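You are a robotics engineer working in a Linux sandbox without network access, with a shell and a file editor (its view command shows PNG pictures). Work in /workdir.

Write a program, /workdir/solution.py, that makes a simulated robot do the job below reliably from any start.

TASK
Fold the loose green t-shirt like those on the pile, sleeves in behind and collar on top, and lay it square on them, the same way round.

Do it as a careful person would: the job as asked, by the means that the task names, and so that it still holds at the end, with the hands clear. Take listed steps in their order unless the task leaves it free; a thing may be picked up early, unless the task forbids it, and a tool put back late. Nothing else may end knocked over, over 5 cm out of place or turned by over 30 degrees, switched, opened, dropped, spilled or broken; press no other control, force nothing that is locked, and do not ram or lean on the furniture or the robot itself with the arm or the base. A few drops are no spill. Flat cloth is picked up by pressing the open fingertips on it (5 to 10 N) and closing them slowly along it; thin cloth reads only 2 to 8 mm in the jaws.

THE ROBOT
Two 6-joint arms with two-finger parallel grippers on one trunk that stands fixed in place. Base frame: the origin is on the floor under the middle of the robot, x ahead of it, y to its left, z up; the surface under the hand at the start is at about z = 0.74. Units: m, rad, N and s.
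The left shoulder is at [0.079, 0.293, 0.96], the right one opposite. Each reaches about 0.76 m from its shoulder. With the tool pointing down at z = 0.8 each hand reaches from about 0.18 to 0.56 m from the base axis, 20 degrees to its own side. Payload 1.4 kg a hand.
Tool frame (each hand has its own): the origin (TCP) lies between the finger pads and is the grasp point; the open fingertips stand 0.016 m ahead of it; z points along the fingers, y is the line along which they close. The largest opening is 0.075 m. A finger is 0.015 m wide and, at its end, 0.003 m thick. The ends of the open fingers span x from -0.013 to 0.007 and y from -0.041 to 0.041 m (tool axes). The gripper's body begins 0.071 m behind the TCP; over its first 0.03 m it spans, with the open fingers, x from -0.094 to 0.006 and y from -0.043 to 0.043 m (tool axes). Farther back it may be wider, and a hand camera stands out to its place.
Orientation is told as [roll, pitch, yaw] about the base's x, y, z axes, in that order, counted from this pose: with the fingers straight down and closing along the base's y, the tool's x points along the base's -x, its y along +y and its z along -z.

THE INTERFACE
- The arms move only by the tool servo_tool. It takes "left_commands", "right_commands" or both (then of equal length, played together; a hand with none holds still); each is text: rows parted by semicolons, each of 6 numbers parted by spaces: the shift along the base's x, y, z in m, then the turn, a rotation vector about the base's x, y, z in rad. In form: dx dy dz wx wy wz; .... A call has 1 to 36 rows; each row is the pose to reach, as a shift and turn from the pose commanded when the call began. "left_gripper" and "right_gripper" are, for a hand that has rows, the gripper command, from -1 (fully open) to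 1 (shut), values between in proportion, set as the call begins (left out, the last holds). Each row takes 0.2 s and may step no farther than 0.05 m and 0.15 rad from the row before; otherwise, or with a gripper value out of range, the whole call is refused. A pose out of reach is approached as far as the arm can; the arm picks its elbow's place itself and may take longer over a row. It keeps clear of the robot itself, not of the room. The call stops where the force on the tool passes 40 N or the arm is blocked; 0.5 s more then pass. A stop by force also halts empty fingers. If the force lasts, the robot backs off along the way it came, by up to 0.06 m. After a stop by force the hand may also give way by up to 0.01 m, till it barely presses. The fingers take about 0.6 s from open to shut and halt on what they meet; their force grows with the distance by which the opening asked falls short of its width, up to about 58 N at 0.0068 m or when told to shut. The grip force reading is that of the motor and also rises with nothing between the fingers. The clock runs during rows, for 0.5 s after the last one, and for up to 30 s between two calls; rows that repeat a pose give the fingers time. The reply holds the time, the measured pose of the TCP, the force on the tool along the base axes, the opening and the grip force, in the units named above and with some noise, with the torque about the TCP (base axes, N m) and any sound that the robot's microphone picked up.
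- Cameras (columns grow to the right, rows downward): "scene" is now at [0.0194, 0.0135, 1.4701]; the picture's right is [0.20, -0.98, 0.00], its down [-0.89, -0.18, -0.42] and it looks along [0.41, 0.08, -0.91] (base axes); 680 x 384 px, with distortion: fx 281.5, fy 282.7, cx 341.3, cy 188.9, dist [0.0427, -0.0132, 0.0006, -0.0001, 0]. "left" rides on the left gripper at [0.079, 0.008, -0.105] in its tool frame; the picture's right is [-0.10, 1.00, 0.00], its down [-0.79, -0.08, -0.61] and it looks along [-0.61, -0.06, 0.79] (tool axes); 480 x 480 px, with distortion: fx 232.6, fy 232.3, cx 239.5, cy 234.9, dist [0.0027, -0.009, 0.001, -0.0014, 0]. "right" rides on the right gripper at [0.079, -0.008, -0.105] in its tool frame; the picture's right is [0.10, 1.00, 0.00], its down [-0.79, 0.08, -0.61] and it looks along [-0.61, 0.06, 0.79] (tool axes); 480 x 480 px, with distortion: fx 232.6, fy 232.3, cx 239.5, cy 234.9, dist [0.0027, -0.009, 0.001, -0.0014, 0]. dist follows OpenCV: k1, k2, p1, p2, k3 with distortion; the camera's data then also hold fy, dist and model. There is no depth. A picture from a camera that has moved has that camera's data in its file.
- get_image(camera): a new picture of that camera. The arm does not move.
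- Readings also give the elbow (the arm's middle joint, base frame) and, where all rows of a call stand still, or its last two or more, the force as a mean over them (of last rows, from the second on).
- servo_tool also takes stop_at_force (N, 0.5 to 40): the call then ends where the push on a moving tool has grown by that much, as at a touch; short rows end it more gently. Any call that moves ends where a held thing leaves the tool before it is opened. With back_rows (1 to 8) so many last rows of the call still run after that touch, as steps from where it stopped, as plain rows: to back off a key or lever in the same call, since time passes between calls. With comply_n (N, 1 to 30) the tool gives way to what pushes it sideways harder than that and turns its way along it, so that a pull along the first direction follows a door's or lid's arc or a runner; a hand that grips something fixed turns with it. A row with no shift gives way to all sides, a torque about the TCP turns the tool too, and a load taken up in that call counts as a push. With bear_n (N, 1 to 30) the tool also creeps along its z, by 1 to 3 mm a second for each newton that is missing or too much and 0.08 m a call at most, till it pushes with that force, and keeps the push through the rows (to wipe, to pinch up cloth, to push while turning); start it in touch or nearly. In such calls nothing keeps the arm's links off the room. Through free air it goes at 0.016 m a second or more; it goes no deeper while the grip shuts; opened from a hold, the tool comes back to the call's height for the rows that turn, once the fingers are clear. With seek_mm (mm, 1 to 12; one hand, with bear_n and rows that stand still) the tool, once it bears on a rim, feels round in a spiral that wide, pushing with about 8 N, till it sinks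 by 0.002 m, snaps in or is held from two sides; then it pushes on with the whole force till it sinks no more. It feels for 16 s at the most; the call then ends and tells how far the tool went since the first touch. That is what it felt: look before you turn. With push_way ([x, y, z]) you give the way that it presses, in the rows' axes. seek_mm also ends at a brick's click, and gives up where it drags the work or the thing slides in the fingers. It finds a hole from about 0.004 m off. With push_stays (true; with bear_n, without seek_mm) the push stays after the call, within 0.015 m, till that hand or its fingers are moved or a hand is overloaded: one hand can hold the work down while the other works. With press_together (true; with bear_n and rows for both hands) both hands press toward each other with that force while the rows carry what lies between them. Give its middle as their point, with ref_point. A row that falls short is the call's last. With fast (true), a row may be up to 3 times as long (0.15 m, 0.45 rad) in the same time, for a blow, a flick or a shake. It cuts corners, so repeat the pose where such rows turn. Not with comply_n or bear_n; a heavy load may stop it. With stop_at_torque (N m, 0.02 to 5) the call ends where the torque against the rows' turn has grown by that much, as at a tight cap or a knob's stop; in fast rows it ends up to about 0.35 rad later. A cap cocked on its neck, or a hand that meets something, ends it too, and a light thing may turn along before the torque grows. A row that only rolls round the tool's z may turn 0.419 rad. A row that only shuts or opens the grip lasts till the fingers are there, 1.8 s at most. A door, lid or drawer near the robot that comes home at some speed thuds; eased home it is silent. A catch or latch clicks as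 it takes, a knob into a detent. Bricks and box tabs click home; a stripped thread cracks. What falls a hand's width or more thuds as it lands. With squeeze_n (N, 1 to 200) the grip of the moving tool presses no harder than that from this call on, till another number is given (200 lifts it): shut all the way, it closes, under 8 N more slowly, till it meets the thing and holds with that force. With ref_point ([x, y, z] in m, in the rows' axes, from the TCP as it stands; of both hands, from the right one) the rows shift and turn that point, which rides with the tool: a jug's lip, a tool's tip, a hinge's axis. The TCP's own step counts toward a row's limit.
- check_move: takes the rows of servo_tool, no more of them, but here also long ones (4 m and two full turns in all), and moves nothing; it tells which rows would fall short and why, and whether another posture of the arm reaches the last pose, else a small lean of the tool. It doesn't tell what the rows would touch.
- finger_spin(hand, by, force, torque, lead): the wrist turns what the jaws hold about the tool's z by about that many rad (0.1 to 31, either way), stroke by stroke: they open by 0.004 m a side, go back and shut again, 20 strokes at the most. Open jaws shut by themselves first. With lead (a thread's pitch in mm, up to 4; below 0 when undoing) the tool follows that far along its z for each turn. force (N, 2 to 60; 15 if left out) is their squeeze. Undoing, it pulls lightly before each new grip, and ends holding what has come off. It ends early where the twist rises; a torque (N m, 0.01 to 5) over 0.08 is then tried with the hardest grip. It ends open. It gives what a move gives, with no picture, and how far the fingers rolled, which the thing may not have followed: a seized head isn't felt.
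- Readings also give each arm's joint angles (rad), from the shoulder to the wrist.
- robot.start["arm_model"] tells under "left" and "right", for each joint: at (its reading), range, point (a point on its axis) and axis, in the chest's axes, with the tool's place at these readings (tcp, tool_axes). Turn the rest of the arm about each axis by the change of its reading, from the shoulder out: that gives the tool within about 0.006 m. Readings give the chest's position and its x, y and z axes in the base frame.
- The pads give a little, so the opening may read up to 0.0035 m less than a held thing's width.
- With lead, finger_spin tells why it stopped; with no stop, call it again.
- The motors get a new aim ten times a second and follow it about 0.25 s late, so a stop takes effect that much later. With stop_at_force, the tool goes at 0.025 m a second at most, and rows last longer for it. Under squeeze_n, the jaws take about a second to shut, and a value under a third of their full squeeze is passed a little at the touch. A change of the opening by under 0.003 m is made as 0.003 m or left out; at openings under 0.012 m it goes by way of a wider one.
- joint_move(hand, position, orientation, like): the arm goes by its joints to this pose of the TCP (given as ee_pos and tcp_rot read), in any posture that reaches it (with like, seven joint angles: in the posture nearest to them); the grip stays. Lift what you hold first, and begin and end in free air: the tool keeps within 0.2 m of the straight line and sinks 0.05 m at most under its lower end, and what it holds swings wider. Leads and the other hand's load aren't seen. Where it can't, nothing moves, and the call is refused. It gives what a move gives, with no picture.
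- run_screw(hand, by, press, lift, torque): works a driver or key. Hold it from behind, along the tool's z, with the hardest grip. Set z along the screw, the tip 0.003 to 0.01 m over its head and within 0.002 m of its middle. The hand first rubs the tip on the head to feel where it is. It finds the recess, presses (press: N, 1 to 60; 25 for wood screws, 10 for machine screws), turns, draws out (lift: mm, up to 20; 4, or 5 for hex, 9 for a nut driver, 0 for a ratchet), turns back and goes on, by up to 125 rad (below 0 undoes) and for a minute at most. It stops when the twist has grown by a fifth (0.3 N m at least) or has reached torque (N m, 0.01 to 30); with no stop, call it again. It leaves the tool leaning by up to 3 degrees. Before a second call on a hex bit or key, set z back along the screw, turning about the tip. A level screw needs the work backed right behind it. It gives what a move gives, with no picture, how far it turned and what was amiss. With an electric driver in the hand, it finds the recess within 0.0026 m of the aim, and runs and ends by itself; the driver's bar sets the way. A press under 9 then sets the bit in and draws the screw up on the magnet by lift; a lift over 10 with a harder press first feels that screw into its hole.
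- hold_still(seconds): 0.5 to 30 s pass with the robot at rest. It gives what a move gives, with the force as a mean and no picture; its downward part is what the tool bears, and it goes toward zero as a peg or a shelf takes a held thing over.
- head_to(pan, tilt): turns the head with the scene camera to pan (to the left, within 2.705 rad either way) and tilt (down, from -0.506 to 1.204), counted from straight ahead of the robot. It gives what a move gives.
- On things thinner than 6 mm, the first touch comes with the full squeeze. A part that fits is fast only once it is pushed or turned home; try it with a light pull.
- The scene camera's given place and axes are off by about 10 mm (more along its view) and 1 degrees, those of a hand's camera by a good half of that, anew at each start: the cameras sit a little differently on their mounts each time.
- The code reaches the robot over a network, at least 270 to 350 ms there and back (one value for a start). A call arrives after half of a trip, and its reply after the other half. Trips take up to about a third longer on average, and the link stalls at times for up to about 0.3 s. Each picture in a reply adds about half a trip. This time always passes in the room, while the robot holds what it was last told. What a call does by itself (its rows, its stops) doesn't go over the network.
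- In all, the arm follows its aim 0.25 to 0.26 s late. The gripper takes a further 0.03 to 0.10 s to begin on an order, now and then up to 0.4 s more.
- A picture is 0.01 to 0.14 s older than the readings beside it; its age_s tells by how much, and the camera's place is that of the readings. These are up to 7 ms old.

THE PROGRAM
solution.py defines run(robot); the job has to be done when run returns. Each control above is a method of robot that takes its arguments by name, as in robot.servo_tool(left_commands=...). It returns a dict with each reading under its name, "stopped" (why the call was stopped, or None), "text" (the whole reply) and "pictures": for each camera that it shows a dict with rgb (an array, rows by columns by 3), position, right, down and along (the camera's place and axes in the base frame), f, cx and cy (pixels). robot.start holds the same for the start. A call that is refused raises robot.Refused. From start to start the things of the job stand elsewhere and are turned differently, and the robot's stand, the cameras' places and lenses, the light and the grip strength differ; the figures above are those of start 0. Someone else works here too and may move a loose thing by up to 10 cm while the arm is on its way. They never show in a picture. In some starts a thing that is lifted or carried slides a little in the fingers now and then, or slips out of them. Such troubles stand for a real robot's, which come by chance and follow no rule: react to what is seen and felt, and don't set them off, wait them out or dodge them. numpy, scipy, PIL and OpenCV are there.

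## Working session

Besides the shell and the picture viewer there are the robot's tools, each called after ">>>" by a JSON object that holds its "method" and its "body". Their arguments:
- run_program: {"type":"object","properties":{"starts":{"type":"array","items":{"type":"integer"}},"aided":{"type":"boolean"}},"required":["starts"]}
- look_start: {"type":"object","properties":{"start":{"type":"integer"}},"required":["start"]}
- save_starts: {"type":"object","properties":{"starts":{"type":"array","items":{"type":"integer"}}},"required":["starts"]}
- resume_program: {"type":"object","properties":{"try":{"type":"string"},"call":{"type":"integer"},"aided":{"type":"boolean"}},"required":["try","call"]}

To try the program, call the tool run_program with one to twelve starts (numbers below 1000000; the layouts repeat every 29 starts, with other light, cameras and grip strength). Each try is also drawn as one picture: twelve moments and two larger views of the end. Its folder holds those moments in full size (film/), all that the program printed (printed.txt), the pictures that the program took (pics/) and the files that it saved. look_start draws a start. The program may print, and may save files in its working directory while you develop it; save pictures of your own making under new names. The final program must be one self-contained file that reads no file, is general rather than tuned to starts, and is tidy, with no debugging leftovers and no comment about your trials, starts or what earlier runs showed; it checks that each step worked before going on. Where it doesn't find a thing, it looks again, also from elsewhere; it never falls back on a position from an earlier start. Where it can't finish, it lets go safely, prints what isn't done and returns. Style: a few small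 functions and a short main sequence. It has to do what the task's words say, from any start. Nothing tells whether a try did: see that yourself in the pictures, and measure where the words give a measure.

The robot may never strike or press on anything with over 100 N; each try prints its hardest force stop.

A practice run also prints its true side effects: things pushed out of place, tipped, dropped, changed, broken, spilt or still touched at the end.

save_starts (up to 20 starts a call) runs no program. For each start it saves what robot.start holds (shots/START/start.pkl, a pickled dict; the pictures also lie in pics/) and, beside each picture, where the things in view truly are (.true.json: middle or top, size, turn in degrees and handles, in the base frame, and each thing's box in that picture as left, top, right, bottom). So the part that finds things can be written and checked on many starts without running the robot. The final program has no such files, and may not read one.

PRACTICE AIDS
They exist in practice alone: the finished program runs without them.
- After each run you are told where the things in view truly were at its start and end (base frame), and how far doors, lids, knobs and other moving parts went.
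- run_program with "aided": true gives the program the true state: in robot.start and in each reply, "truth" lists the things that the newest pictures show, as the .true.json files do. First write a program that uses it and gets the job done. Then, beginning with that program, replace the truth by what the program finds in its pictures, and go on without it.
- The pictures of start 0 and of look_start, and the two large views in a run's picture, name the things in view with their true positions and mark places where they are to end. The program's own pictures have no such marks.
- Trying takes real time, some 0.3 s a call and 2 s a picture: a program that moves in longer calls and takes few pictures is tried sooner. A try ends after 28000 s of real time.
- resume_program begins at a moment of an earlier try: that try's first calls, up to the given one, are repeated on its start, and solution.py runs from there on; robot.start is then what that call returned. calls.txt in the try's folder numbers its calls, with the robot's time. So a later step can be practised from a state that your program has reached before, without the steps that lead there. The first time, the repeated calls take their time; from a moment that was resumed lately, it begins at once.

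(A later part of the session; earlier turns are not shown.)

View /workdir/dev/m.png

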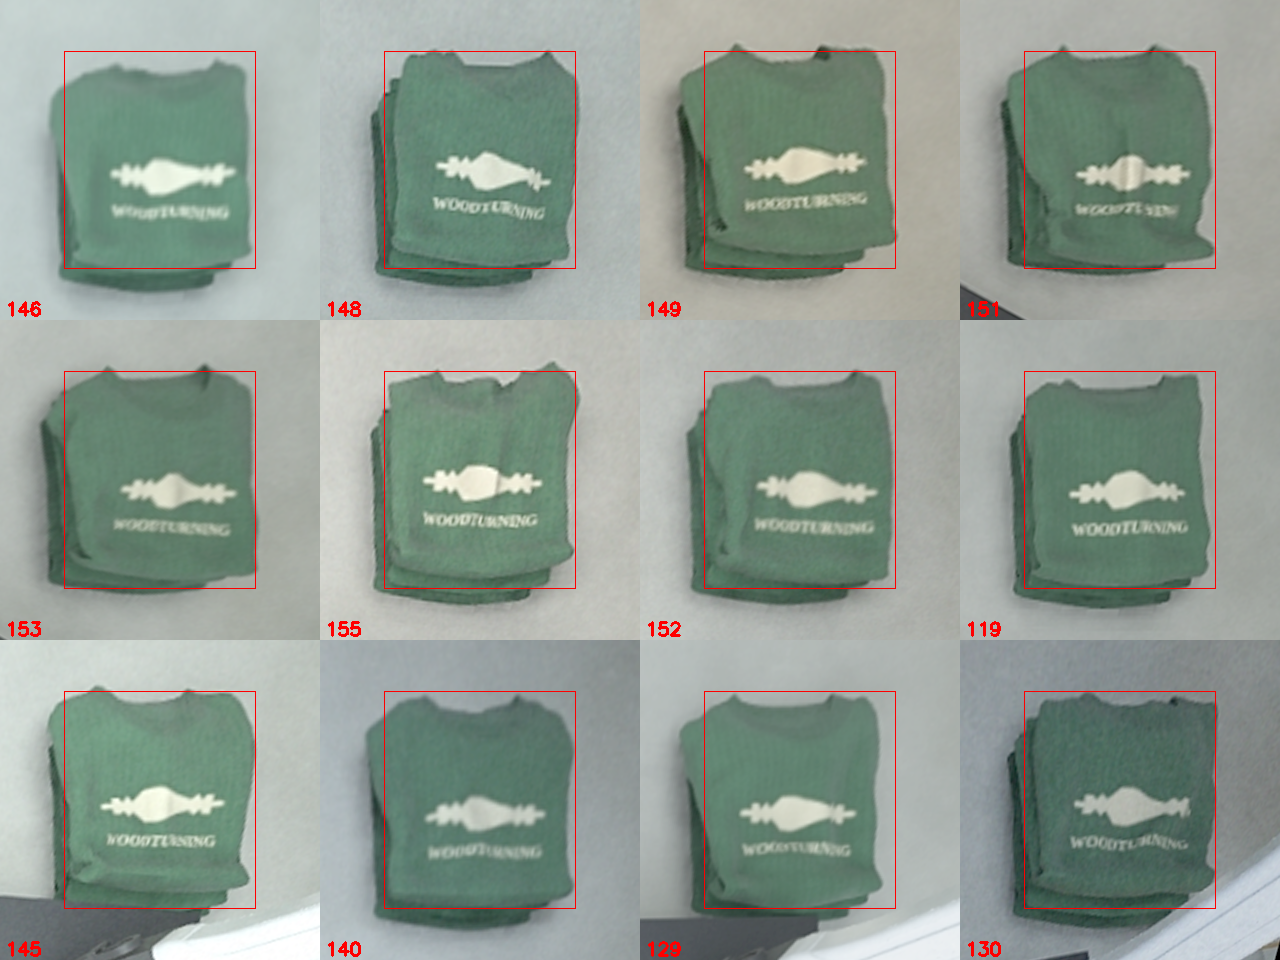

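```bash
cd /workdir; cat dev/core.py
```

```text
"""Fold the loose t-shirt, sleeves behind and collar on top, and lay it square on the pile.

A pose on the table is (x, y, heading); the heading points from hem to collar. In a pose's own
axes, u runs toward the collar and v to the left. Hand positions are those of the fingertips.
"""
from contextlib import suppress

import cv2
import numpy as np
from scipy.optimize import least_squares
from scipy.spatial import cKDTree
from scipy.spatial.transform import Rotation

HANDS = ("left", "right")
SIDE = {"left": 1, "right": -1}
UP = np.array([0.0, 0.0, 1.0])
DOWN = np.diag([-1.0, 1.0, -1.0])       # tool axes with the fingers straight down
TIP = np.array([0.0, 0.0, 0.016])       # fingertips in the tool frame
TABLE, PILE_TOP = 0.74, 0.781
PLATE = (0.17, 0.44, 0.90)              # front, half width and top of the robot's plate, with a margin
LOWEST = {"left": 0.758, "right": 0.795}  # for the hand's body and camera; the right one passes over the pile

# What it costs to turn a hand about its closing line, about the height of a pinched ridge, and about its length.
FREE, LEVEL, HOLDING = (1, 2, 1.5), (1, 2, 12), (4, 2, 1)

# Half outlines of the shirt, (u from the hem, v), and the outline of the pile as the head sees it.
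COLLAR = [(0.4885, 0.068), (0.4995, 0.058), (0.4885, 0.035), (0.4835, 0)]
OPEN = [(0, 0), (0, 0.182), (0.2945, 0.182), (0.281, 0.219), (0.381, 0.281), (0.4505, 0.166)] + COLLAR
FIRST = [(0, 0), (0, 0.093), (0.25, 0.085), (0.48, 0.086)] + COLLAR
TUCKED = [(0, 0), (0, 0.096), (0.25, 0.093), (0.476, 0.099)] + COLLAR
STACK = [(-0.129, 0), (-0.111, 0.102), (0, 0.105), (0.078, 0.109), (0.119, 0.079), (0.116, -0.03),
         (0.107, -0.097), (0.083, -0.117), (-0.02, -0.116), (-0.101, -0.106), (-0.121, -0.073)]
WAIST = 0.247                           # the cross fold, from the hem: the origin of the shirt's pose
PACKET = (0.244, 0.215)                 # length and width of a folded shirt
WIDE, PINCH, LOOSE, GRIP = 0.074, 0.064, 0.025, -1      # openings of the fingers; GRIP shuts them hard

# The way of the hands that lays the hanging packet on the pile: u, height over the pile, tautness and toe.
LANDING = [(0.108, 0.26, -0.008, 0.25), (0.108, 0.22, -0.008, 0.25), (0.088, 0.19, -0.008, 0.25), (0.048, 0.145, -0.008, 0.25),
           (0.003, 0.1, -0.008, 0.25), (-0.059, 0.05, -0.0064, 0.225), (-0.089, 0.035, 0.0032, 0.075), (-0.089, 0.022, 0.008, 0)]


class Trouble(Exception):
    """A step did not work."""


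# ---------------------------------------------------------------- geometry

def turn(vector):
    return cv2.Rodrigues(np.asarray(vector, float))[0]


def unit(vector):
    return vector / np.sqrt(vector @ vector)


def turn_between(a, b):
    return Rotation.from_matrix(b @ a.T).as_rotvec()


def tool(yaw, lean=0.0):
    """Tool axes: fingers down, then leaning forward about their closing line, then yawed."""
    return turn([0, 0, yaw]) @ turn([0, -lean, 0]) @ DOWN


def spot(pose, u, v, z):
    c, s = np.cos(pose[2]), np.sin(pose[2])
    return np.stack(np.broadcast_arrays(pose[0] + c * u - s * v, pose[1] + s * u + c * v, z), -1)


def own_axes(pose, points):
    c, s = np.cos(pose[2]), np.sin(pose[2])
    return (points[:, :2] - pose[:2]) @ np.array([[c, -s], [s, c]])


def apart(a, b):
    """About how far the edges of a thing at two poses lie apart."""
    return np.linalg.norm((a - b) * [1, 1, 0.12])


def between(a, b, step, spin):
    """Poses (position, axes) from just after a up to b, at most step and spin apart."""
    w = turn_between(a[1], b[1])
    n = int(max(np.linalg.norm(b[0] - a[0]) / step, np.linalg.norm(w) / spin) - 1e-6) + 1
    return n, lambda k: (a[0] + (b[0] - a[0]) * k, turn(w * k) @ a[1])


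def eased(rows):
    """Every fourth row, but closer together at both ends, for a soft start and stop."""
    picks, k, stride = [], 0, 0
    while k < len(rows):
        stride = min(stride + 1, 4, int(np.sqrt(2 * (len(rows) - k) + 0.25) - 0.5))
        k += stride
        picks.append(rows[k - 1])
    return picks


def subdivide(path, step, spin):
    """Fill in a path, a list of {hand: (position, axes)}; its first entry is left out."""
    out = []
    for a, b in zip(path, path[1:]):
        legs = {hand: between(a[hand], b[hand], step, spin) for hand in b}
        n = max(count for count, _ in legs.values())
        out += [{hand: at(k / n) for hand, (_, at) in legs.items()} for k in range(1, n + 1)]
    return out


# ---------------------------------------------------------------- arms

class Arm:
    """One arm's limits, and the angles by which its wrist's joints stand off their readings."""

    def __init__(self, hand, offsets=(0, 0, 0)):
        self.hand, self.offsets = hand, np.array(offsets, float)
        self.shoulder = np.array([0.06, 0.3 * SIDE[hand], 0.96])
        ahead = self.shoulder + [0.3, 0, -0.1]              # here the fingertips are where they are read
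        self.shift = ahead - self.bent(ahead, DOWN, self.offsets)[0]

    def wrist(self, tip, rot):
        """The wrist's middle, the level way out to it from the shoulder, and the way its first link points."""
        middle = tip - rot @ [0.044, 0, 0.1824]
        out = unit((middle - self.shoulder) * [1, 1, 0])
        return middle, out, unit((rot[:, 2] @ out) * out + rot[2, 2] * UP)

    def bent(self, tip, rot, angles):
        """The pose after the wrist's roll, yaw and pitch joints have turned by these angles."""
        middle, out, link = self.wrist(tip, rot)
        across = np.array([-out[1], out[0], 0])
        joints = (middle, rot[:, 2]), (middle, (link @ out) * UP - link[2] * out), (middle - 0.074 * link, across)
        for (point, axis), angle in zip(joints, angles):
            about = turn(axis * angle)
            tip, rot = point + about @ (tip - point), about @ rot
        return tip, rot

    def actual(self, tip, rot):
        tip, rot = self.bent(tip, rot, self.offsets)
        return tip + self.shift, rot

    def reading(self, tip, rot):
        return self.bent(tip - self.shift, rot, -self.offsets)

    def room(self, tip, rot, gap):
        """Margins of a pose to the arm's limits, the robot's plate and the table."""
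        parts = [(0, s * (gap / 2 + 0.033), -0.085) for s in (1, -1)]
        parts += [(-0.094, s * max(0.043, gap / 2 + 0.027), -0.087) for s in (1, -1)] + [(0.09, s * 0.015, -0.121) for s in (1, -1)]
        parts = tip + np.array(parts) @ rot.T
        plate = (np.stack([parts[:, 0], abs(parts[:, 1]), parts[:, 2]], 1) - PLATE).max(1)
        tip, rot = self.reading(tip, rot)
        middle, out, link = self.wrist(tip, rot)
        joint = middle - 0.074 * link - self.shoulder
        x, z = joint @ out - 0.02, joint[2]
        span = np.hypot(x, z)
        forearm = np.arctan2(z, x) - np.arccos(np.clip((span ** 2 - 0.0062) / (0.504 * span), -1, 1))
        pitch = forearm - np.arctan2(link[2], link @ out) - 0.243
        axis = link[2] * out - (link @ out) * UP
        roll = np.arctan2(axis @ rot[:, 1], axis @ rot[:, 0])
        return np.r_[0.1 * (0.495 - span), 0.509 - span, 0.1 * (1.47 - abs(pitch)), 0.1 * (1.97 - abs(roll)),
                     plate, parts[:, 2] - LOWEST[self.hand], np.hypot(*(middle - self.shoulder * [1, -1, 1])[:2]) - 0.18]

    def feasible(self, tip, rot, gap, costs):
        """The pose with the orientation nearest to rot that the arm can take."""
        if self.room(tip, rot, gap).min() >= 0:
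            return tip, rot
        along = unit(np.cross(rot[:, 1], UP))
        axes, cost = np.array([rot[:, 1], np.cross(along, rot[:, 1]), along]), 0.006 * np.array(costs)

        def residual(w):
            return np.r_[cost * w, np.minimum(self.room(tip, turn(w @ axes) @ rot, gap), 0)]
        return tip, turn(least_squares(residual, np.zeros(3), method="lm", xtol=1e-3, ftol=1e-3).x @ axes) @ rot


def bearing(force):
    return dict(bear_n=force, push_way=[0, 0, -1])


class Arms:
    """Moves both arms. A place is (fingertips, tool axes); a path is a list of {hand: place}."""

    def __init__(self, robot):
        self.robot, self.state = robot, dict(robot.start)
        self.model = {hand: Arm(hand) for hand in HANDS}
        self.gap = dict.fromkeys(HANDS, WIDE)

    def read(self, hand):
        rot = Rotation.from_euler("xyz", self.state[hand + "_tcp_rot"]).as_matrix() @ DOWN
        return self.state[hand + "_ee_pos"] + rot @ TIP, rot

    def here(self, hands=HANDS):
        return {hand: self.model[hand].actual(*self.read(hand)) for hand in hands}

    def play(self, rows, gap=None, **options):
        """One call, with places as the motors read them."""
        for hand in rows[0]:
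            tip, rot = self.read(hand)
            steps = [np.r_[p - r @ TIP - (tip - rot @ TIP), turn_between(rot, r)] for p, r in (row[hand] for row in rows)]
            options[hand + "_commands"] = ";".join(" ".join(f"{x:.5f}" for x in step) for step in steps)
            if gap is not None:
                options[hand + "_gripper"] = float(np.clip(1 - (gap + 0.002) / 0.03825, -1, 1))
                self.gap[hand] = gap
        try:
            reply = self.robot.servo_tool(**options)
        except self.robot.Refused as refusal:
            raise Trouble(f"a move was refused ({refusal})") from refusal
        self.state.update(reply)
        if reply["stopped"]:
            raise Trouble(f"a move was stopped ({reply['stopped']})")

    def stay(self, hands=HANDS, rows=1, gap=None, **options):
        self.play([{hand: self.read(hand) for hand in hands}] * rows, gap, **options)

    def move(self, path, step=0.046, gap=None, hold=0, costs=FREE, **options):
        """Follow a path, tilting each hand as far as its reach and the surroundings call for."""
        def possible(rows):
            return [{hand: self.model[hand].feasible(*place, max(self.gap[hand] if gap is None else gap, 0.015), costs)
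                     for hand, place in row.items()} for row in rows]
        start = [self.here(path[0])]
        rows = start + possible(eased(subdivide(start + possible(path), step / 4, 0.033)))
        rows = [{hand: self.model[hand].reading(*place) for hand, place in row.items()} for row in rows]
        rows = subdivide(rows + rows[-1:] * hold, 0.047, 0.145)
        for k in range(0, len(rows), 36):
            self.play(rows[k:k + 36], gap, **options)
        if not options and self.miss(rows[-1]) > 0.025:
            self.play(subdivide([{hand: self.read(hand) for hand in rows[-1]}, rows[-1]], 0.03, 0.145)[:36])
            if self.miss(rows[-1]) > 0.04:
                raise Trouble("a hand could not reach its place")

    def shortfall(self, places, gap):
        """By how much places lie beyond what the arms can take."""
        return -sum(np.minimum(self.model[hand].room(*place, gap), 0).sum() for hand, place in places.items())

    def miss(self, places):
        return max(np.linalg.norm(self.read(hand)[0] - tip) for hand, (tip, _) in places.items())

    def press(self, places, force):
        """Set the fingertips down on the cloth and let them bear on it."""
        self.move([{hand: (tip + 0.012 * UP, rot) for hand, (tip, rot) in places.items()}], step=0.02,
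                  costs=LEVEL if min(self.gap[hand] for hand in places) > 0 else FREE)
        for rows in (6, 2, 2):
            self.stay(places, rows, **bearing(force))
            if all(self.state[hand + "_force"][2] > 0.6 * force for hand in places):
                return

    def withdraw(self):
        """Set down what the hands hold, lift them, and take them out of the head's view of the work."""
        if GRIP in self.gap.values():
            with suppress(Trouble):
                self.move([{hand: (np.minimum(tip, [1, 1, 0.81]), rot) for hand, (tip, rot) in self.here().items()}], step=0.02)
            self.stay(gap=LOOSE)
        rest = {"left": (np.array([0.27, 0.55, 0.92]), tool(0.8)), "right": (np.array([0.25, -0.62, 0.95]), tool(-0.8))}
        lifted = {}
        for hand, (tip, rot) in self.here().items():
            toward = (self.model[hand].shoulder - tip) * [0.03 * (tip[0] > 0.3), 0.03, 0]
            lifted[hand] = tip + toward + UP * np.clip(0.87 - tip[2], 0, 0.07), rot
        path = [lifted, rest]
        if lifted["left"][0][1] < -0.05:                    # from over the pile, go round the robot's plate
            path.insert(1, {"left": (np.array([0.36, 0.02, 0.92]), tool(-0.8, 0.5)), "right": rest["right"]})
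        self.move(path)


# ---------------------------------------------------------------- vision

class Shape:
    """A closed outline that runs from its near end up the left side, seen at height z.
    The real edges may stray from it by give."""

    def __init__(self, corners, z, give=0.012):
        corners = np.array(corners, float)
        points, normals = [], []
        for a, b in zip(corners, np.roll(corners, -1, 0)):
            length = np.linalg.norm(b - a)
            for k in np.arange(0.001, length, 0.002):
                points.append(a + (b - a) * k / length)
                normals.append(np.array([a[1] - b[1], b[0] - a[0]]) / length)
        self.z, self.give, self.points, self.normals = z, give, np.array(points), np.array(normals)
        self.tree = cKDTree(self.points)

    def at(self, pose, every=1):
        return spot(pose, *self.points[::every].T, self.z)[..., :2]

    def outside(self, pose, points):
        """How far each point lies outside of the outline (below 0: inside)."""
        own = own_axes(pose, points)
        distance, i = self.tree.query(own)
        across = ((own - self.points[i]) * self.normals[i]).sum(1)
        return np.where(distance < 0.004, across, np.sign(across) * distance)

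    def search(self, points, guess, span, swing):
        """The pose within span and swing of the guess that puts most of the outline on the points."""
        corner = guess[:2] - 0.75
        grid = np.ones((300, 300), np.uint8)
        grid[tuple(np.clip((points[:, :2] - corner) / 0.005, 0, 299).astype(int).T)] = 0
        near = np.exp(-np.minimum(cv2.distanceTransform(grid, cv2.DIST_L2, 3) / 2, 9) ** 2)
        shifts = np.arange(-span, span + 0.001, 0.01)
        cells = np.round(shifts / 0.005).astype(int)
        found = []
        for angle in np.arange(-swing, swing + 0.001, 0.04):
            i, j = ((self.at(guess + [0, 0, angle], 10) - corner) / 0.005).astype(int).T
            score = near[i + cells[:, None, None], j + cells[None, :, None]].mean(2)
            a, b = np.unravel_index(score.argmax(), score.shape)
            found.append((score[a, b], shifts[a], shifts[b], angle))
        return guess + max(found)[1:]

    def fit(self, points, guess, span, swing):
        """The share of the outline that is seen at the best pose, and that pose."""
        pose = self.search(points, np.asarray(guess, float), span, swing)
        for _ in range(2):
            close = points[abs(self.outside(pose, points)) < self.give + 0.014]
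            if len(close) < 20:
                return 0.0, pose
< truncated lines 310-399 >
... z."""
        picture, rays = view or self.view
        mount = self.mount if mount is None else mount
        origin, axes = camera(picture)
        return landed(origin + axes @ mount[:3], rays @ (axes @ turn(mount[3:])).T, z)

    def find(self, shapes, guess, span=0.12, swing=0.4):
        """Which of the shapes lies near the guess, and its pose. If too little shows, look again from elsewhere."""
        for head in self.TURNS + (None,):
            fits = {shape: shape.fit(self.edges(shape.z), guess, span, swing) for shape in shapes}
            shape = max(shapes, key=lambda shape: fits[shape][0])
            if fits[shape][0] > 0.55:
                return shape, fits[shape][1]
            self.look(head)
        raise Trouble("the pile is not in view" if PILE in shapes else "the shirt is not in view, or does not lie flat")

    def find_shirt(self, shapes=(FLAT, HALF_DONE, STRIP)):
        return self.find(shapes, (0.47, 0.08, 0.55), span=0.3, swing=1.55)

    def survey(self):
        """Find the flat shirt and the pile, and learn how the camera sits on its mount:
        the shirt has to come out in one and the same place from every turn of the head."""
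        views = [self.look(head) for head in self.TURNS]
        _, shirt = self.find_shirt([FLAT])
        views = [(p, rays[abs(FLAT.outside(shirt, self.edges(FLAT.z, (p, rays)))) < 0.05][::2]) for p, rays in views]

        def residual(x):
            edges = np.vstack([self.edges(FLAT.z, view, x[3:9]) for view in views])
            return np.r_[FLAT.outside(x, edges) - x[9], 0.01 * x[3:9]]
        x = np.r_[shirt, np.zeros(7)]
        for scale in (0.005, 0.001):
            x = least_squares(residual, x, loss="cauchy", f_scale=scale, max_nfev=12).x
        self.mount = x[3:9]
        _, shirt = self.find([FLAT], x[:3])
        points = self.edges(PILE.z)
        rest = points[(FLAT.outside(shirt, points) > 0.03) & (np.hypot(*points[:, :2].T) < 1)]
        guess = np.median(rest, 0) if len(rest) else spot(shirt, 0, -0.45, 0)
        return shirt, self.find([PILE], (*guess[:2], 0), swing=1.2)[1]

    def moved(self, shape, pose):
        """Whether green shows beside a shape where there was none at the last look: the arms can only hide it."""
        now = self.edges(shape.z, self.glance())
        now = now[abs(shape.outside(pose, now) - 0.06) < 0.05]
        return np.sum(cKDTree(self.edges(shape.z)).query(now)[0] > 0.012) > 25

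    def overhang(self, pile):
        """How far green cloth reaches beyond the pile's edges, at whatever height of the pile it may lie."""
        heights = [self.edges(z) for z in (TABLE, PILE_TOP, PILE_TOP + 0.025)]
        beyond = np.min([(abs(own_axes(pile, points)) - np.divide(PACKET, 2)).max(1) for points in heights], 0)
        return np.percentile(np.r_[beyond[beyond < 0.6], 0], 98)


def calibrate(arms, eye, shirt, pile):
    """Learn each wrist's offsets from three looks at the flat shirt; if they fail, try again from higher up."""
    looks = (0.45, (0.29, 0.01), (-1.2, -1.0)), (0.3, (0.2, -0.2), (-0.4, 0.4)), (0.45, (0.01, -0.27), (1.2, 1.4))
    for z in (0.92, 0.95, 0.98):
        found = {hand: [] for hand in HANDS}
        for x, sideways, yaws in looks:
            arms.move([{hand: (np.array([x, shirt[1] + y, z]), tool(yaw)) for hand, y, yaw in zip(HANDS, sideways, yaws)}], hold=1)
            for hand in HANDS:
                picture = arms.robot.get_image(camera=hand)["pictures"][hand]
                found[hand] += wrist_offsets(hand, arms.read(hand), picture, shirt, pile)
        arms.model.update({hand: Arm(hand, np.median(found[hand], 0)) for hand in HANDS if found[hand]})
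        arms.withdraw()
        eye.look()
        before, (_, shirt) = shirt, eye.find_shirt([FLAT])
        if all(found.values()) and apart(shirt, before) < 0.005:
            return


# ---------------------------------------------------------------- cloth on the table

def hover(arms, eye, shape, pose, places, gap):
    """Bring the hands just over their places on the cloth, and make sure that it still lies there."""
    def approach():
        above = [{hand: (np.r_[tip[:2], z], rot) for hand, (tip, rot) in places.items()} for z in (0.83, 0.775)]
        arms.move(above, gap=gap, costs=LEVEL if gap else FREE)
    approach()
    if eye.moved(shape, pose):
        arms.withdraw()
        eye.look()
        if apart(eye.find([shape], pose)[1], pose) > 0.008:
            raise Trouble("the shirt was moved")
        approach()


def slide(arms, eye, shape, pose, goal):
    """Turn and shift the shirt on the table under the fingertips, which draw apart to keep it taut."""
    if shape is FLAT:       # shut fingers on opposite corners, on a curve that keeps the hem off the robot
        grips, gap, spread, swerve = np.array([(0.17, 0.15), (-0.2, -0.14)]), 0, 0.015, np.array([0.01, 0.03, 0])
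    else:                   # open fingers astride the middle, so that they hold the sides folded under
        grips, gap, spread, swerve = np.array([(0.155, 0.008), (-0.19, -0.012)]), WIDE, 0.005, np.zeros(3)

    def hands_at(k, heights):
        now = pose + k * (goal - pose) + np.sin(np.pi * k) * swerve * (goal[2] - pose[2])
        stretch = spread * np.sqrt(k) * unit(grips[0] - grips[1])
        return {hand: (spot(now, *(grip + SIDE[hand] * stretch), z), tool(now[2])) for hand, grip, z in zip(HANDS, grips, heights)}
    places = hands_at(0, [shape.z - 0.003] * 2)
    hover(arms, eye, shape, pose, places, gap)
    arms.press(places, 5)
    path = [hands_at(k, [tip[2] for tip, _ in arms.here().values()]) for k in np.linspace(0, 1, 13)]
    travel = sum(max(np.linalg.norm(a[hand][0] - b[hand][0]) for hand in HANDS) for a, b in zip(path, path[1:]))
    arms.move(path[1:], step=max(travel / 28, 0.014), costs=LEVEL if gap else FREE, **bearing(5))


def pinch(arms, places, thickness):
    """Gather the cloth under each hand into a ridge, till every layer is between the fingers."""
    for attempt in range(3):
        if attempt:
            arms.move([{hand: (tip + 0.035 * UP, rot) for hand, (tip, rot) in places.items()}], gap=WIDE, costs=LEVEL)
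        arms.press(places, 8)
        arms.stay(places, gap=GRIP, **bearing(8))
        places = {hand: place for hand, place in places.items() if arms.state[hand + "_finger_gap"] < thickness}
        if not places:
            return
    if any(arms.state[hand + "_finger_gap"] < thickness / 2 for hand in places):
        raise Trouble("the fingers could not pinch the cloth")


def fold_side(arms, eye, shape, pose):
    """Lift the shirt by a fold line till that side hangs, and lay it down again so that the side goes under."""
    side, line, end = FOLDS[shape]

    def hands_at(inward=0.0, z=0.0, pull=0.006):
        each = zip(HANDS, (0.435, 0.03), np.subtract(line, inward), np.broadcast_to(z, 2))
        return {hand: (spot(pose, u - WAIST + SIDE[hand] * pull, side * v, TABLE + z), tool(pose[2])) for hand, u, v, z in each}
    hover(arms, eye, shape, pose, hands_at(pull=0), PINCH)
    pinch(arms, hands_at(pull=0), 0.002)
    lift = (0.03, 0.032), (0.08, 0.115), ((0.165, 0.15), (0.2, 0.17))
    lay = ((0.14, 0.125), (0.14, 0.125)), (0.09 + end, 0.07), (0.04 + end, 0.022), (end, 0.014)
    arms.move([hands_at(*point) for point in lift], step=0.03, hold=1)
    arms.move([hands_at(*point) for point in lay], step=0.02)
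    arms.stay(gap=LOOSE)


# ---------------------------------------------------------------- the packet

def carrying(pose, u, z, taut=0.0, toe=0.0, tilt=0.0):
    """The hands on the cross fold of the packet. They lean away from each other to leave room. Tilting together
    about the fold does not twist it; toe bends its ends down, which draws the hanging edges in."""
    return {hand: (spot(pose, u, SIDE[hand] * (HOLD + taut), z),
                   turn([0, 0, pose[2] + SIDE[hand] * toe * CUP]) @ turn([-SIDE[hand] * toe, 0, 0]) @ turn([0, -tilt, 0]) @ tool(-np.pi / 2, lean))
            for hand, lean in zip(HANDS, LEANS)}


CUP, HOLD, LEANS = 0, 0.062, (0.7, -0.25)


def easiest(arms, *where):
    """The carrying hands, tilted as far as their reach calls for."""
    tilt = min(np.arange(-0.3, 1.21, 0.1), key=lambda t: 0.02 * abs(t) + arms.shortfall(carrying(*where, t), LOOSE))
    return carrying(*where, tilt)


def landing(arms, pile):
    return [easiest(arms, pile, u, PILE_TOP + z, taut, toe) for u, z, taut, toe in LANDING]


def pick_up(arms, eye, pose):
    """Lift the strip by its waist, so that it hangs doubled."""
    places = carrying(pose, 0, TABLE + 0.005)
    hover(arms, eye, STRIP, pose, places, PINCH)
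    pinch(arms, places, 0.0045)
    lift = (0.04, 0.125), (0.13, 0.25), (0.22, 0.25), (0.3, 0.25)
    arms.move([easiest(arms, pose, 0, TABLE + z, -0.01, toe) for z, toe in lift], step=0.03, costs=HOLDING)


def lay_on_pile(arms, eye, pile):
    """Hang the packet over the pile's far edge, and lay it down toward the near one."""
    for _ in range(3):
        path = landing(arms, pile.pose)
        arms.move(path[:1], step=0.04, hold=1, costs=HOLDING)
        seen, pose = PILE.fit(eye.edges(PILE.z, eye.glance()), pile.pose, 0.12, 0.4)
        if seen < 0.5 or apart(pose, pile.pose) < 0.022:
            break
        pile.pose = pose
    if any(arms.state[hand + "_finger_gap"] < 0.002 for hand in HANDS):
        raise Trouble("the shirt slipped out of the fingers")
    arms.move(path[1:], step=0.02, hold=1, costs=HOLDING)
    arms.stay(gap=LOOSE)
    arms.withdraw()
    eye.look()
    if eye.overhang(pile.pose) > 0.025:
        raise Trouble("the shirt juts out beyond the pile")


# ---------------------------------------------------------------- the pile

def steered(pose, goal):
    """The push toward a goal that the pile will follow: how far it goes along its own u and v, and its turn."""
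    du, dv = own_axes(np.r_[pose[:2], (pose[2] + goal[2]) / 2], goal[None])[0]
    most = np.array([0.4, 1, 3]) * abs(dv)
    return np.clip([du, dv, goal[2] - pose[2]], -most, most)


def pushed(pose, push):
    return np.r_[spot(pose + [0, 0, push[2] / 2], *push[:2], 0)[:2], pose[2] + push[2]]


class Pile:
    """Where the pile stands. If the arms do not reach over it, it is pushed nearer, and back afterwards."""

    def __init__(self, arms, eye, pose):
        self.arms, self.eye, self.pose, self.pushes = arms, eye, pose, np.zeros(3)

    def find(self):
        self.pose = self.eye.find([PILE], self.pose)[1]

    def strain(self, pose):
        return max(self.arms.shortfall(places, LOOSE) for places in landing(self.arms, pose))

    def in_reach(self):
        return self.strain(self.pose) < 0.02

    def nearest_in_reach(self):
        if self.in_reach():
            return self.pose
        best = np.clip(self.pose, [0.34, -1, -0.15], [0.42, 1, 0.1])
        ways = np.arange(0.05, max(-0.24 - self.pose[1], 0.06), 0.02)
        poses = [pushed(self.pose, steered(self.pose, best + [0, y, 0])) for y in ways]
        return min(poses, key=lambda pose: self.strain(pose) + 0.1 * pose[1])

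    def push(self, goal):
        """Push it sideways by its lowest shirt, with both fingertips of the right hand, in line with the table's drag."""
        start, push = self.pose, steered(self.pose, goal)
        way = np.sign(push[1])
        u = np.clip((0.0144 * push[2] - way * 0.11 * push[0]) / push[1], -0.05, 0.05)
        side = PILE.points[PILE.points[:, 1] * way < -0.09]
        near, far = np.interp([u - WIDE / 2, u + WIDE / 2], *side[np.argsort(side[:, 0])].T)
        v, slant = (near + far) / 2, (far - near) / WIDE

        def at(k, clear, z, facing):
            pose = pushed(start, k * push)
            rot = tool(pose[2] + slant + facing * np.pi / 2, facing * way * 0.2)
            return {"right": (spot(pose, u, v - way * clear - 0.003 * facing, TABLE + z), rot)}
        facing = min((-way, way), key=lambda f: 0.008 * f * way + sum(self.arms.shortfall(at(k, 0.03, 0.011, f), WIDE) for k in (0, 1)))
        shove = [at(0, 0.03, 0.011, facing)] + [at(k, 0, 0.011, facing) for k in np.linspace(0, 1, 5)]
        self.arms.move([at(0, 0.03, z, facing) for z in (0.16, 0.04)], gap=WIDE, costs=LEVEL)
        try:
            self.arms.move(shove, step=0.012, costs=LEVEL)
            self.arms.move([at(1, 0.03, z, facing) for z in (0.015, 0.16)], costs=LEVEL)
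        finally:
            self.arms.withdraw()
            self.eye.look()
            self.pose = self.eye.find([PILE], (start + pushed(start, push)) / 2, span=0.2, swing=0.6)[1]
            self.pushes += self.pose - start

    def put_back(self):
        """Undo the pushes, but stop short of where the top shirt would touch the robot."""
        home = self.pose - self.pushes
        home[0] += max(PLATE[0] - 0.002 - PILE.at(home)[:, 0].min(), 0)
        for _ in range(2):
            if steered(self.pose, home)[1] < -0.02:
                self.push(home)
        if np.hypot(*self.pushes[:2]) > 0.05:
            print("The pile is not back in its place.")


# ---------------------------------------------------------------- the job

def work_place(shape, pile):
    """Where the shirt has to lie for its next fold, clear of the pile. For the sides its collar points to the left,
    so that each arm has one end of a fold line in reach; for the cross fold it points ahead again."""
    if shape is STRIP:
        return np.array([0.45, np.clip(PILE.at(pile.nearest_in_reach())[:, 1].max() + 0.23, 0.02, 0.07), 0.45])
    return np.array([0.47 if shape is FLAT else 0.44, np.clip(PILE.at(pile.pose)[:, 1].max() + 0.33, 0.14, 0.18), 1.52])


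def fold(arms, eye, pile):
    """Do whichever step the last look calls for, till the folded shirt hangs from the hands."""
    for _ in range(14):
        pile.find()
        shape, pose = eye.find_shirt()
        goal = work_place(shape, pile)
        try:
            if np.any(abs(pose - goal) > [0.04, 0.05, 0.25]):
                slide(arms, eye, shape, pose, goal)
            elif shape is not STRIP:
                fold_side(arms, eye, shape, pose)
            elif not pile.in_reach():
                pile.push(pile.nearest_in_reach())
            else:
                return pick_up(arms, eye, pose)
        except Trouble as trouble:
            print(f"Looking again, since {trouble}.")
        arms.withdraw()
        eye.look()
    raise Trouble("a step failed again and again")


def run(robot):
    arms, eye, pile = Arms(robot), Eye(robot), None
    try:
        arms.withdraw()
        shirt, place = eye.survey()
        calibrate(arms, eye, shirt, place)
        pile = Pile(arms, eye, place)
        fold(arms, eye, pile)
        lay_on_pile(arms, eye, pile)
    except Trouble as trouble:
        print(f"The shirt does not lie folded on the pile as it should: {trouble}.")
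    try:
        arms.withdraw()
        if pile:
            pile.put_back()
    except Trouble as trouble:
        print(f"The hands are not clear, or the pile is not back in its place: {trouble}.")
```

```bash
cd /workdir/dev; cat v.sh; echo ----; cat v0.py; echo ----; cat var.py; echo ----; cat mk.sh; echo ----; cat wrap.py; echo ----; cat end.py; ls /workdir/runs | tail -30
```

```text
#!/bin/bash
cd /workdir/dev; printf '%s\nlog("VAR",%s)\n' "$1" "$(python3 -c 'import sys;print(repr(sys.argv[1]))' "$1")" | sed 's/^log(/def variant(n): log(/' > var.py; ./mk.sh $2 dev/v0.py dev/var.py
----
P=dict(lift=[[(0.04,-0.01,0.125),(0.13,-0.01,0.25),(0.22,-0.01,0.25),(0.3,-0.01,0.25)]],step=0.03,out=(0,0),force=8,grip=0.0,toe0=0.0)
def pick_up(arms, eye, pose):
    places = carrying(pose, 0, TABLE + 0.005,P['grip'],P['toe0'])
    hover(arms, eye, STRIP, pose, places, PINCH)
    if P['out']==(0,0): pinch(arms, places, 0.0045)
    else:
        v=np.array([-np.sin(pose[2]),np.cos(pose[2]),0])
        arms.press(places,P['force'])
        arms.play([{h:(arms.read(h)[0]+SIDE[h]*o*v*k,arms.read(h)[1]) for h,o in zip(HANDS,P['out'])} for k in (0.33,0.67,1)],**bearing(P['force']))
        arms.stay(gap=GRIP,**bearing(P['force']))
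    for call in P['lift']:
        arms.move([easiest(arms, pose, 0, TABLE + z, taut, toe) for z, taut, toe in call], step=P['step'], costs=HOLDING)
        arms.robot.get_image(camera="right")
----
HOLD,LEANS=0.05,(0.72,-0.35); P.update(lift=[[(0.04,-0.014,0.125),(0.13,-0.014,0.25),(0.3,-0.014,0.25)]]); LANDING=[(u,z,t+0.002*(t<0),toe*0.8) for u,z,t,toe in LANDING]
def variant(n): log("VAR",'HOLD,LEANS=0.05,(0.72,-0.35); P.update(lift=[[(0.04,-0.014,0.125),(0.13,-0.014,0.25),(0.3,-0.014,0.25)]]); LANDING=[(u,z,t+0.002*(t<0),toe*0.8) for u,z,t,toe in LANDING]')
----
#!/bin/bash
cd /workdir; cat dev/core.py dev/wrap.py "$@" > solution.py; python3 -c "import solution"
----

# ================= dev wrapper
import builtins, traceback, time
def log(*a):
    with open("log.txt","a") as f: builtins.print(*a,file=f)
IDS={(0.3486, 0.1844, 0.9528): 0, (0.3435, 0.2609, 0.9836): 1, (0.326, 0.2796, 0.9526): 2, (0.3074, 0.2465, 0.9525): 3, (0.3115, 0.1188, 0.9528): 4, (0.3294, 0.2203, 1.0072): 5, (0.3039, 0.1378, 1.0176): 6, (0.3533, 0.1776, 0.9526): 7, (0.3831, 0.2195, 0.9524): 8, (0.2953, 0.1531, 1.0129): 9, (0.3478, 0.1896, 0.9524): 10, (0.2831, 0.1764, 1.0275): 11, (0.342, 0.2852, 0.9819): 12, (0.2704, 0.0393, 0.9528): 13, (0.3264, 0.0708, 0.953): 14, (0.3485, 0.1852, 0.9526): 15, (0.3411, 0.1979, 0.9526): 16, (0.3576, 0.1674, 0.9527): 17, (0.3085, 0.1278, 0.9526): 18, (0.3151, 0.1133, 0.9524): 19, (0.317, 0.2345, 0.9887): 20, (0.3482, 0.2869, 0.9863): 21, (0.2961, 0.1538, 1.0042): 22, (0.3122, 0.1148, 0.9938): 23, (0.2838, 0.1757, 1.0113): 24, (0.2947, 0.1568, 0.9745): 25, (0.299, 0.148, 0.9758): 26, (0.3518, 0.1753, 0.9528): 27, (0.3545, 0.1768, 0.9525): 28}
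MORE={(276.9, 232.6): 64, (235.1, 232.6): 35, (291.9, 232.6): 77, (233.3, 232.6): 48}
def which(robot): return MORE.get(tuple(round(robot.start.get("pictures",{}).get(c,{"f":0})["f"],1) for c in ("scene","left")),IDS.get(tuple(robot.start["left_ee_pos"]),-1))
def where(): return "/".join(f.name for f in traceback.extract_stack()[:-2] if f.name not in ("play","move","fold_and_stack","run","<module>","main","core_run","look","glance","fold","approach","<listcomp>") and f.filename==where.__code__.co_filename)
class Proxy:
    def __init__(s,r): s.r=r; s.start=r.start; s.Refused=r.Refused; s.n=0; s.st=dict(r.start)
    def __getattr__(s,name):
        def call(**k):
            s.n+=1
            try: rep=getattr(s.r,name)(**k)
            except s.r.Refused as e: log(s.n,name,"REFUSED",e); raise
            line=f"{s.n} {name[:5]}{'' if k.get('camera','scene')=='scene' else 'H'} {where()} t={rep.get('time_s')} {rep.get('stopped') or ''}"
            for h in HANDS:
                if h+"_commands" in k:
                    rows=k[h+"_commands"].split(";"); last=np.array(rows[-1].split(),float)
                    R=lambda st:Rotation.from_euler("xyz",st[h+"_tcp_rot"]).as_matrix()@DOWN
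                    e=np.array(rep[h+"_ee_pos"])-s.st[h+"_ee_pos"]-last[:3]; w=turn_between(turn(last[3:])@R(s.st),R(rep))
                    line+=f" | {h[0]} n{len(rows)} {(rep[h+'_ee_pos']+R(rep)@TIP).round(3)} e{(e*1000).round().astype(int)} w{np.degrees(w).round().astype(int)} F{rep[h+'_force']} gap {rep[h+'_finger_gap']}"
            s.st.update(rep); log(line)
            for l in rep["text"].split("\n"):
                if name=="servo_tool" and not l.startswith(("time_s","left_","right_","chest","head pan","left joints","right joints")): log("      >>",l)
            if name=="get_image":
                for t in rep.get("truth",[]):
                    if "yaw" in t and t["centre"][2]>0.76: log("   pile",[*t["centre"][:2],t["yaw"]+90])
                    if "neck" in t:
                        if t.get("own_corners")!=getattr(s,"lt",None) or 1: log("   truth",{k:v for k,v in t.items() if k not in("name","corners","box")})
            return rep
        return call
_fit=Shape.fit
def fit(self,*a,**k):
    seen,pose=_fit(self,*a,**k)
    log("   fit",[n for n,v in globals().items() if v is self],pose[:2].round(4),np.degrees(pose[2]).round(1),"seen",round(float(seen),2)); return seen,pose
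Shape.fit=fit
_cal=calibrate
def calibrate(arms,eye,shirt,pile):
    choose(shirt,pile); _cal(arms,eye,shirt,pile); log("   offsets",[np.degrees(m.offsets).round(1) for m in arms.model.values()])
_over=Eye.overhang
def overhang(s,p):
    r=_over(s,p); log("   overhang",round(r,4)); return r
Eye.overhang=overhang
def print(*a): log("PRINT",*a); builtins.print(*a)
core_run=run
def run(robot):
    global START
    START=which(robot); log("start",START)
    if "variant" in globals(): variant(START)
    try: core_run(Proxy(robot))
    except Exception: log(traceback.format_exc()); raise

LAYOUTS=np.array([[0.439, 0.039, 0.274, -0.411], [0.54, 0.141, 0.444, -0.317], [0.466, 0.174, 0.428, -0.303], [0.436, 0.156, 0.418, -0.345], [0.5, -0.018, 0.427, -0.472], [0.543, 0.174, 0.416, -0.337], [0.474, 0.034, 0.365, -0.396], [0.542, 0.085, 0.423, -0.335], [0.456, 0.054, 0.398, -0.412], [0.453, 0.066, 0.316, -0.299], [0.48, 0.092, 0.402, -0.302], [0.475, 0.066, 0.328, -0.374], [0.506, 0.157, 0.464, -0.288], [0.462, -0.05, 0.288, -0.448], [0.457, -0.071, 0.36, -0.545], [0.489, 0.073, 0.395, -0.311], [0.492, 0.098, 0.424, -0.391], [0.538, 0.08, 0.4, -0.306], [0.444, 0.045, 0.295, -0.428], [0.443, 0.066, 0.378, -0.414], [0.459, 0.136, 0.472, -0.345], [0.458, 0.127, 0.309, -0.29], [0.433, 0.083, 0.355, -0.37], [0.503, 0.066, 0.46, -0.434], [0.482, 0.099, 0.411, -0.358], [0.435, 0.076, 0.317, -0.401], [0.448, 0.1, 0.311, -0.365], [0.451, 0.09, 0.358, -0.348], [0.442, 0.061, 0.405, -0.43]])
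def choose(shirt,pile):
    k=int(np.argmin(np.linalg.norm(LAYOUTS-np.r_[shirt[:2],pile[:2]],axis=1)))
    for starts,v in globals().get("VARS",[]):
        if k in [s%29 for s in starts]: globals().update(v); log("VAR",k,v)
----
"""end.py run starts: final head view (mount calibrated) in the true pile's axes, with measures"""
import sys,glob,ast; sys.path.insert(0,'/workdir/dev')
from fin import *
import wid
def calibrated(f,e):
    p=loadpic(f); A=np.array([p['right'],p['down'],p['along']]).T
    p['position']=p['position']+A@e.mount[:3]; B=A@core.turn(e.mount[3:]); p['right'],p['down'],p['along']=B.T; return p
def view(p,pile,z,N,half):
    g=half-(np.arange(N)+.5)*2*half/N; U,V=np.meshgrid(g,g,indexing='ij')
    P=core.spot(pile,U,V,z).reshape(-1,3); A=np.array([p['right'],p['down'],p['along']]); C=(P-p['position'])@A.T
    K=np.array([[p['f'],0,p['cx']],[0,p['fy'],p['cy']],[0,0,1]]); px=cv2.projectPoints(C,np.zeros(3),np.zeros(3),K,np.array(p['dist'],float))[0].reshape(N,N,2).astype(np.float32)
    return cv2.remap(p['rgb'],px[...,0],px[...,1],cv2.INTER_CUBIC)
def true_pile(d,s):
    t=[l for l in open(d+'/log.txt') if l.startswith('   pile')]
    for l in open('/workdir/dev/piles.txt'):
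        w=l.split()
        if not t and w[0]==s: return np.array([float(w[1]),float(w[2]),np.radians(float(w[3])+90)])
    if not t: return vt.truth(int(s)%29)[1]
    p=np.array(ast.literal_eval(t[-1][8:]),float); p[2]=np.radians(p[2]); return p
if __name__=='__main__':
  run=int(sys.argv[1]); tiles=[]; N=320
  for s in sys.argv[2:]:
    d=f'/workdir/runs/{run:03d}_start{s}'; pile=true_pile(d,s); t=last_truth(d) if '   truth' in open(d+'/log.txt').read() else None; e,E=wid.eye_of(d)
    o=lambda p:np.r_[core.own_axes(pile,np.array([p]))[0],p[2]-0.781]*1000
    f=lambda p:'(%4.0f %4.0f %3.0f)'%tuple(o(p))
    im=view(calibrated(sorted(glob.glob(d+'/pics/*_scene.png'))[-1],e),pile,0.80,N,0.18); c=mask(im)[:,0]; uv=(N/2-c[:,::-1]-0.5)*360/N
    w=lambda u:(lambda q:'%4.0f/%4.0f'%(q.max(),q.min()) if len(q) else '   -    ')(uv[abs(uv[:,0]-u)<12,1])
    if not t: print(f'{s:>3} v@-80',w(-80),'@0',w(0),'@75',w(75),'far %3.0f'%uv[:,0].max())
    else: print(f'{s:>3} c',f(t['centre']),'top',round((t['top_z']-.781)*1000),'neck',f(t['neck']),'hem',f(t['own_corners'][0]),f(t['own_corners'][1]),'slv %3.0f'%(o(t['own_corners'][3])-o(t['own_corners'][2]))[1],'| v@-80',w(-80),'@0',w(0),'@75',w(75),'far %3.0f'%uv[:,0].max())
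    im=G(im); k=N/0.36; cv2.rectangle(im,(int(N/2-0.1075*k),int(N/2-0.122*k)),(int(N/2+0.1075*k),int(N/2+0.122*k)),(255,0,0),1)
    cv2.putText(im,s,(5,N-5),0,0.6,(255,0,0),2); tiles.append(im)
  while len(tiles)%4: tiles.append(tiles[0]*0)
  cv2.imwrite('/workdir/dev/m.png',np.vstack([np.hstack(tiles[i:i+4]) for i in range(0,len(tiles),4)])[:,:,::-1])
040_start156
041_start119
041_start129
041_start130
041_start138
041_start140
041_start146
041_start148
041_start149
041_start151
041_start152
041_start153
041_start155
042_start149
043_start129
044_start119
045_start149
046_start129
047_start119
047_start129
047_start130
047_start140
047_start145
047_start146
047_start148
047_start149
047_start151
047_start152
047_start153
047_start155
```

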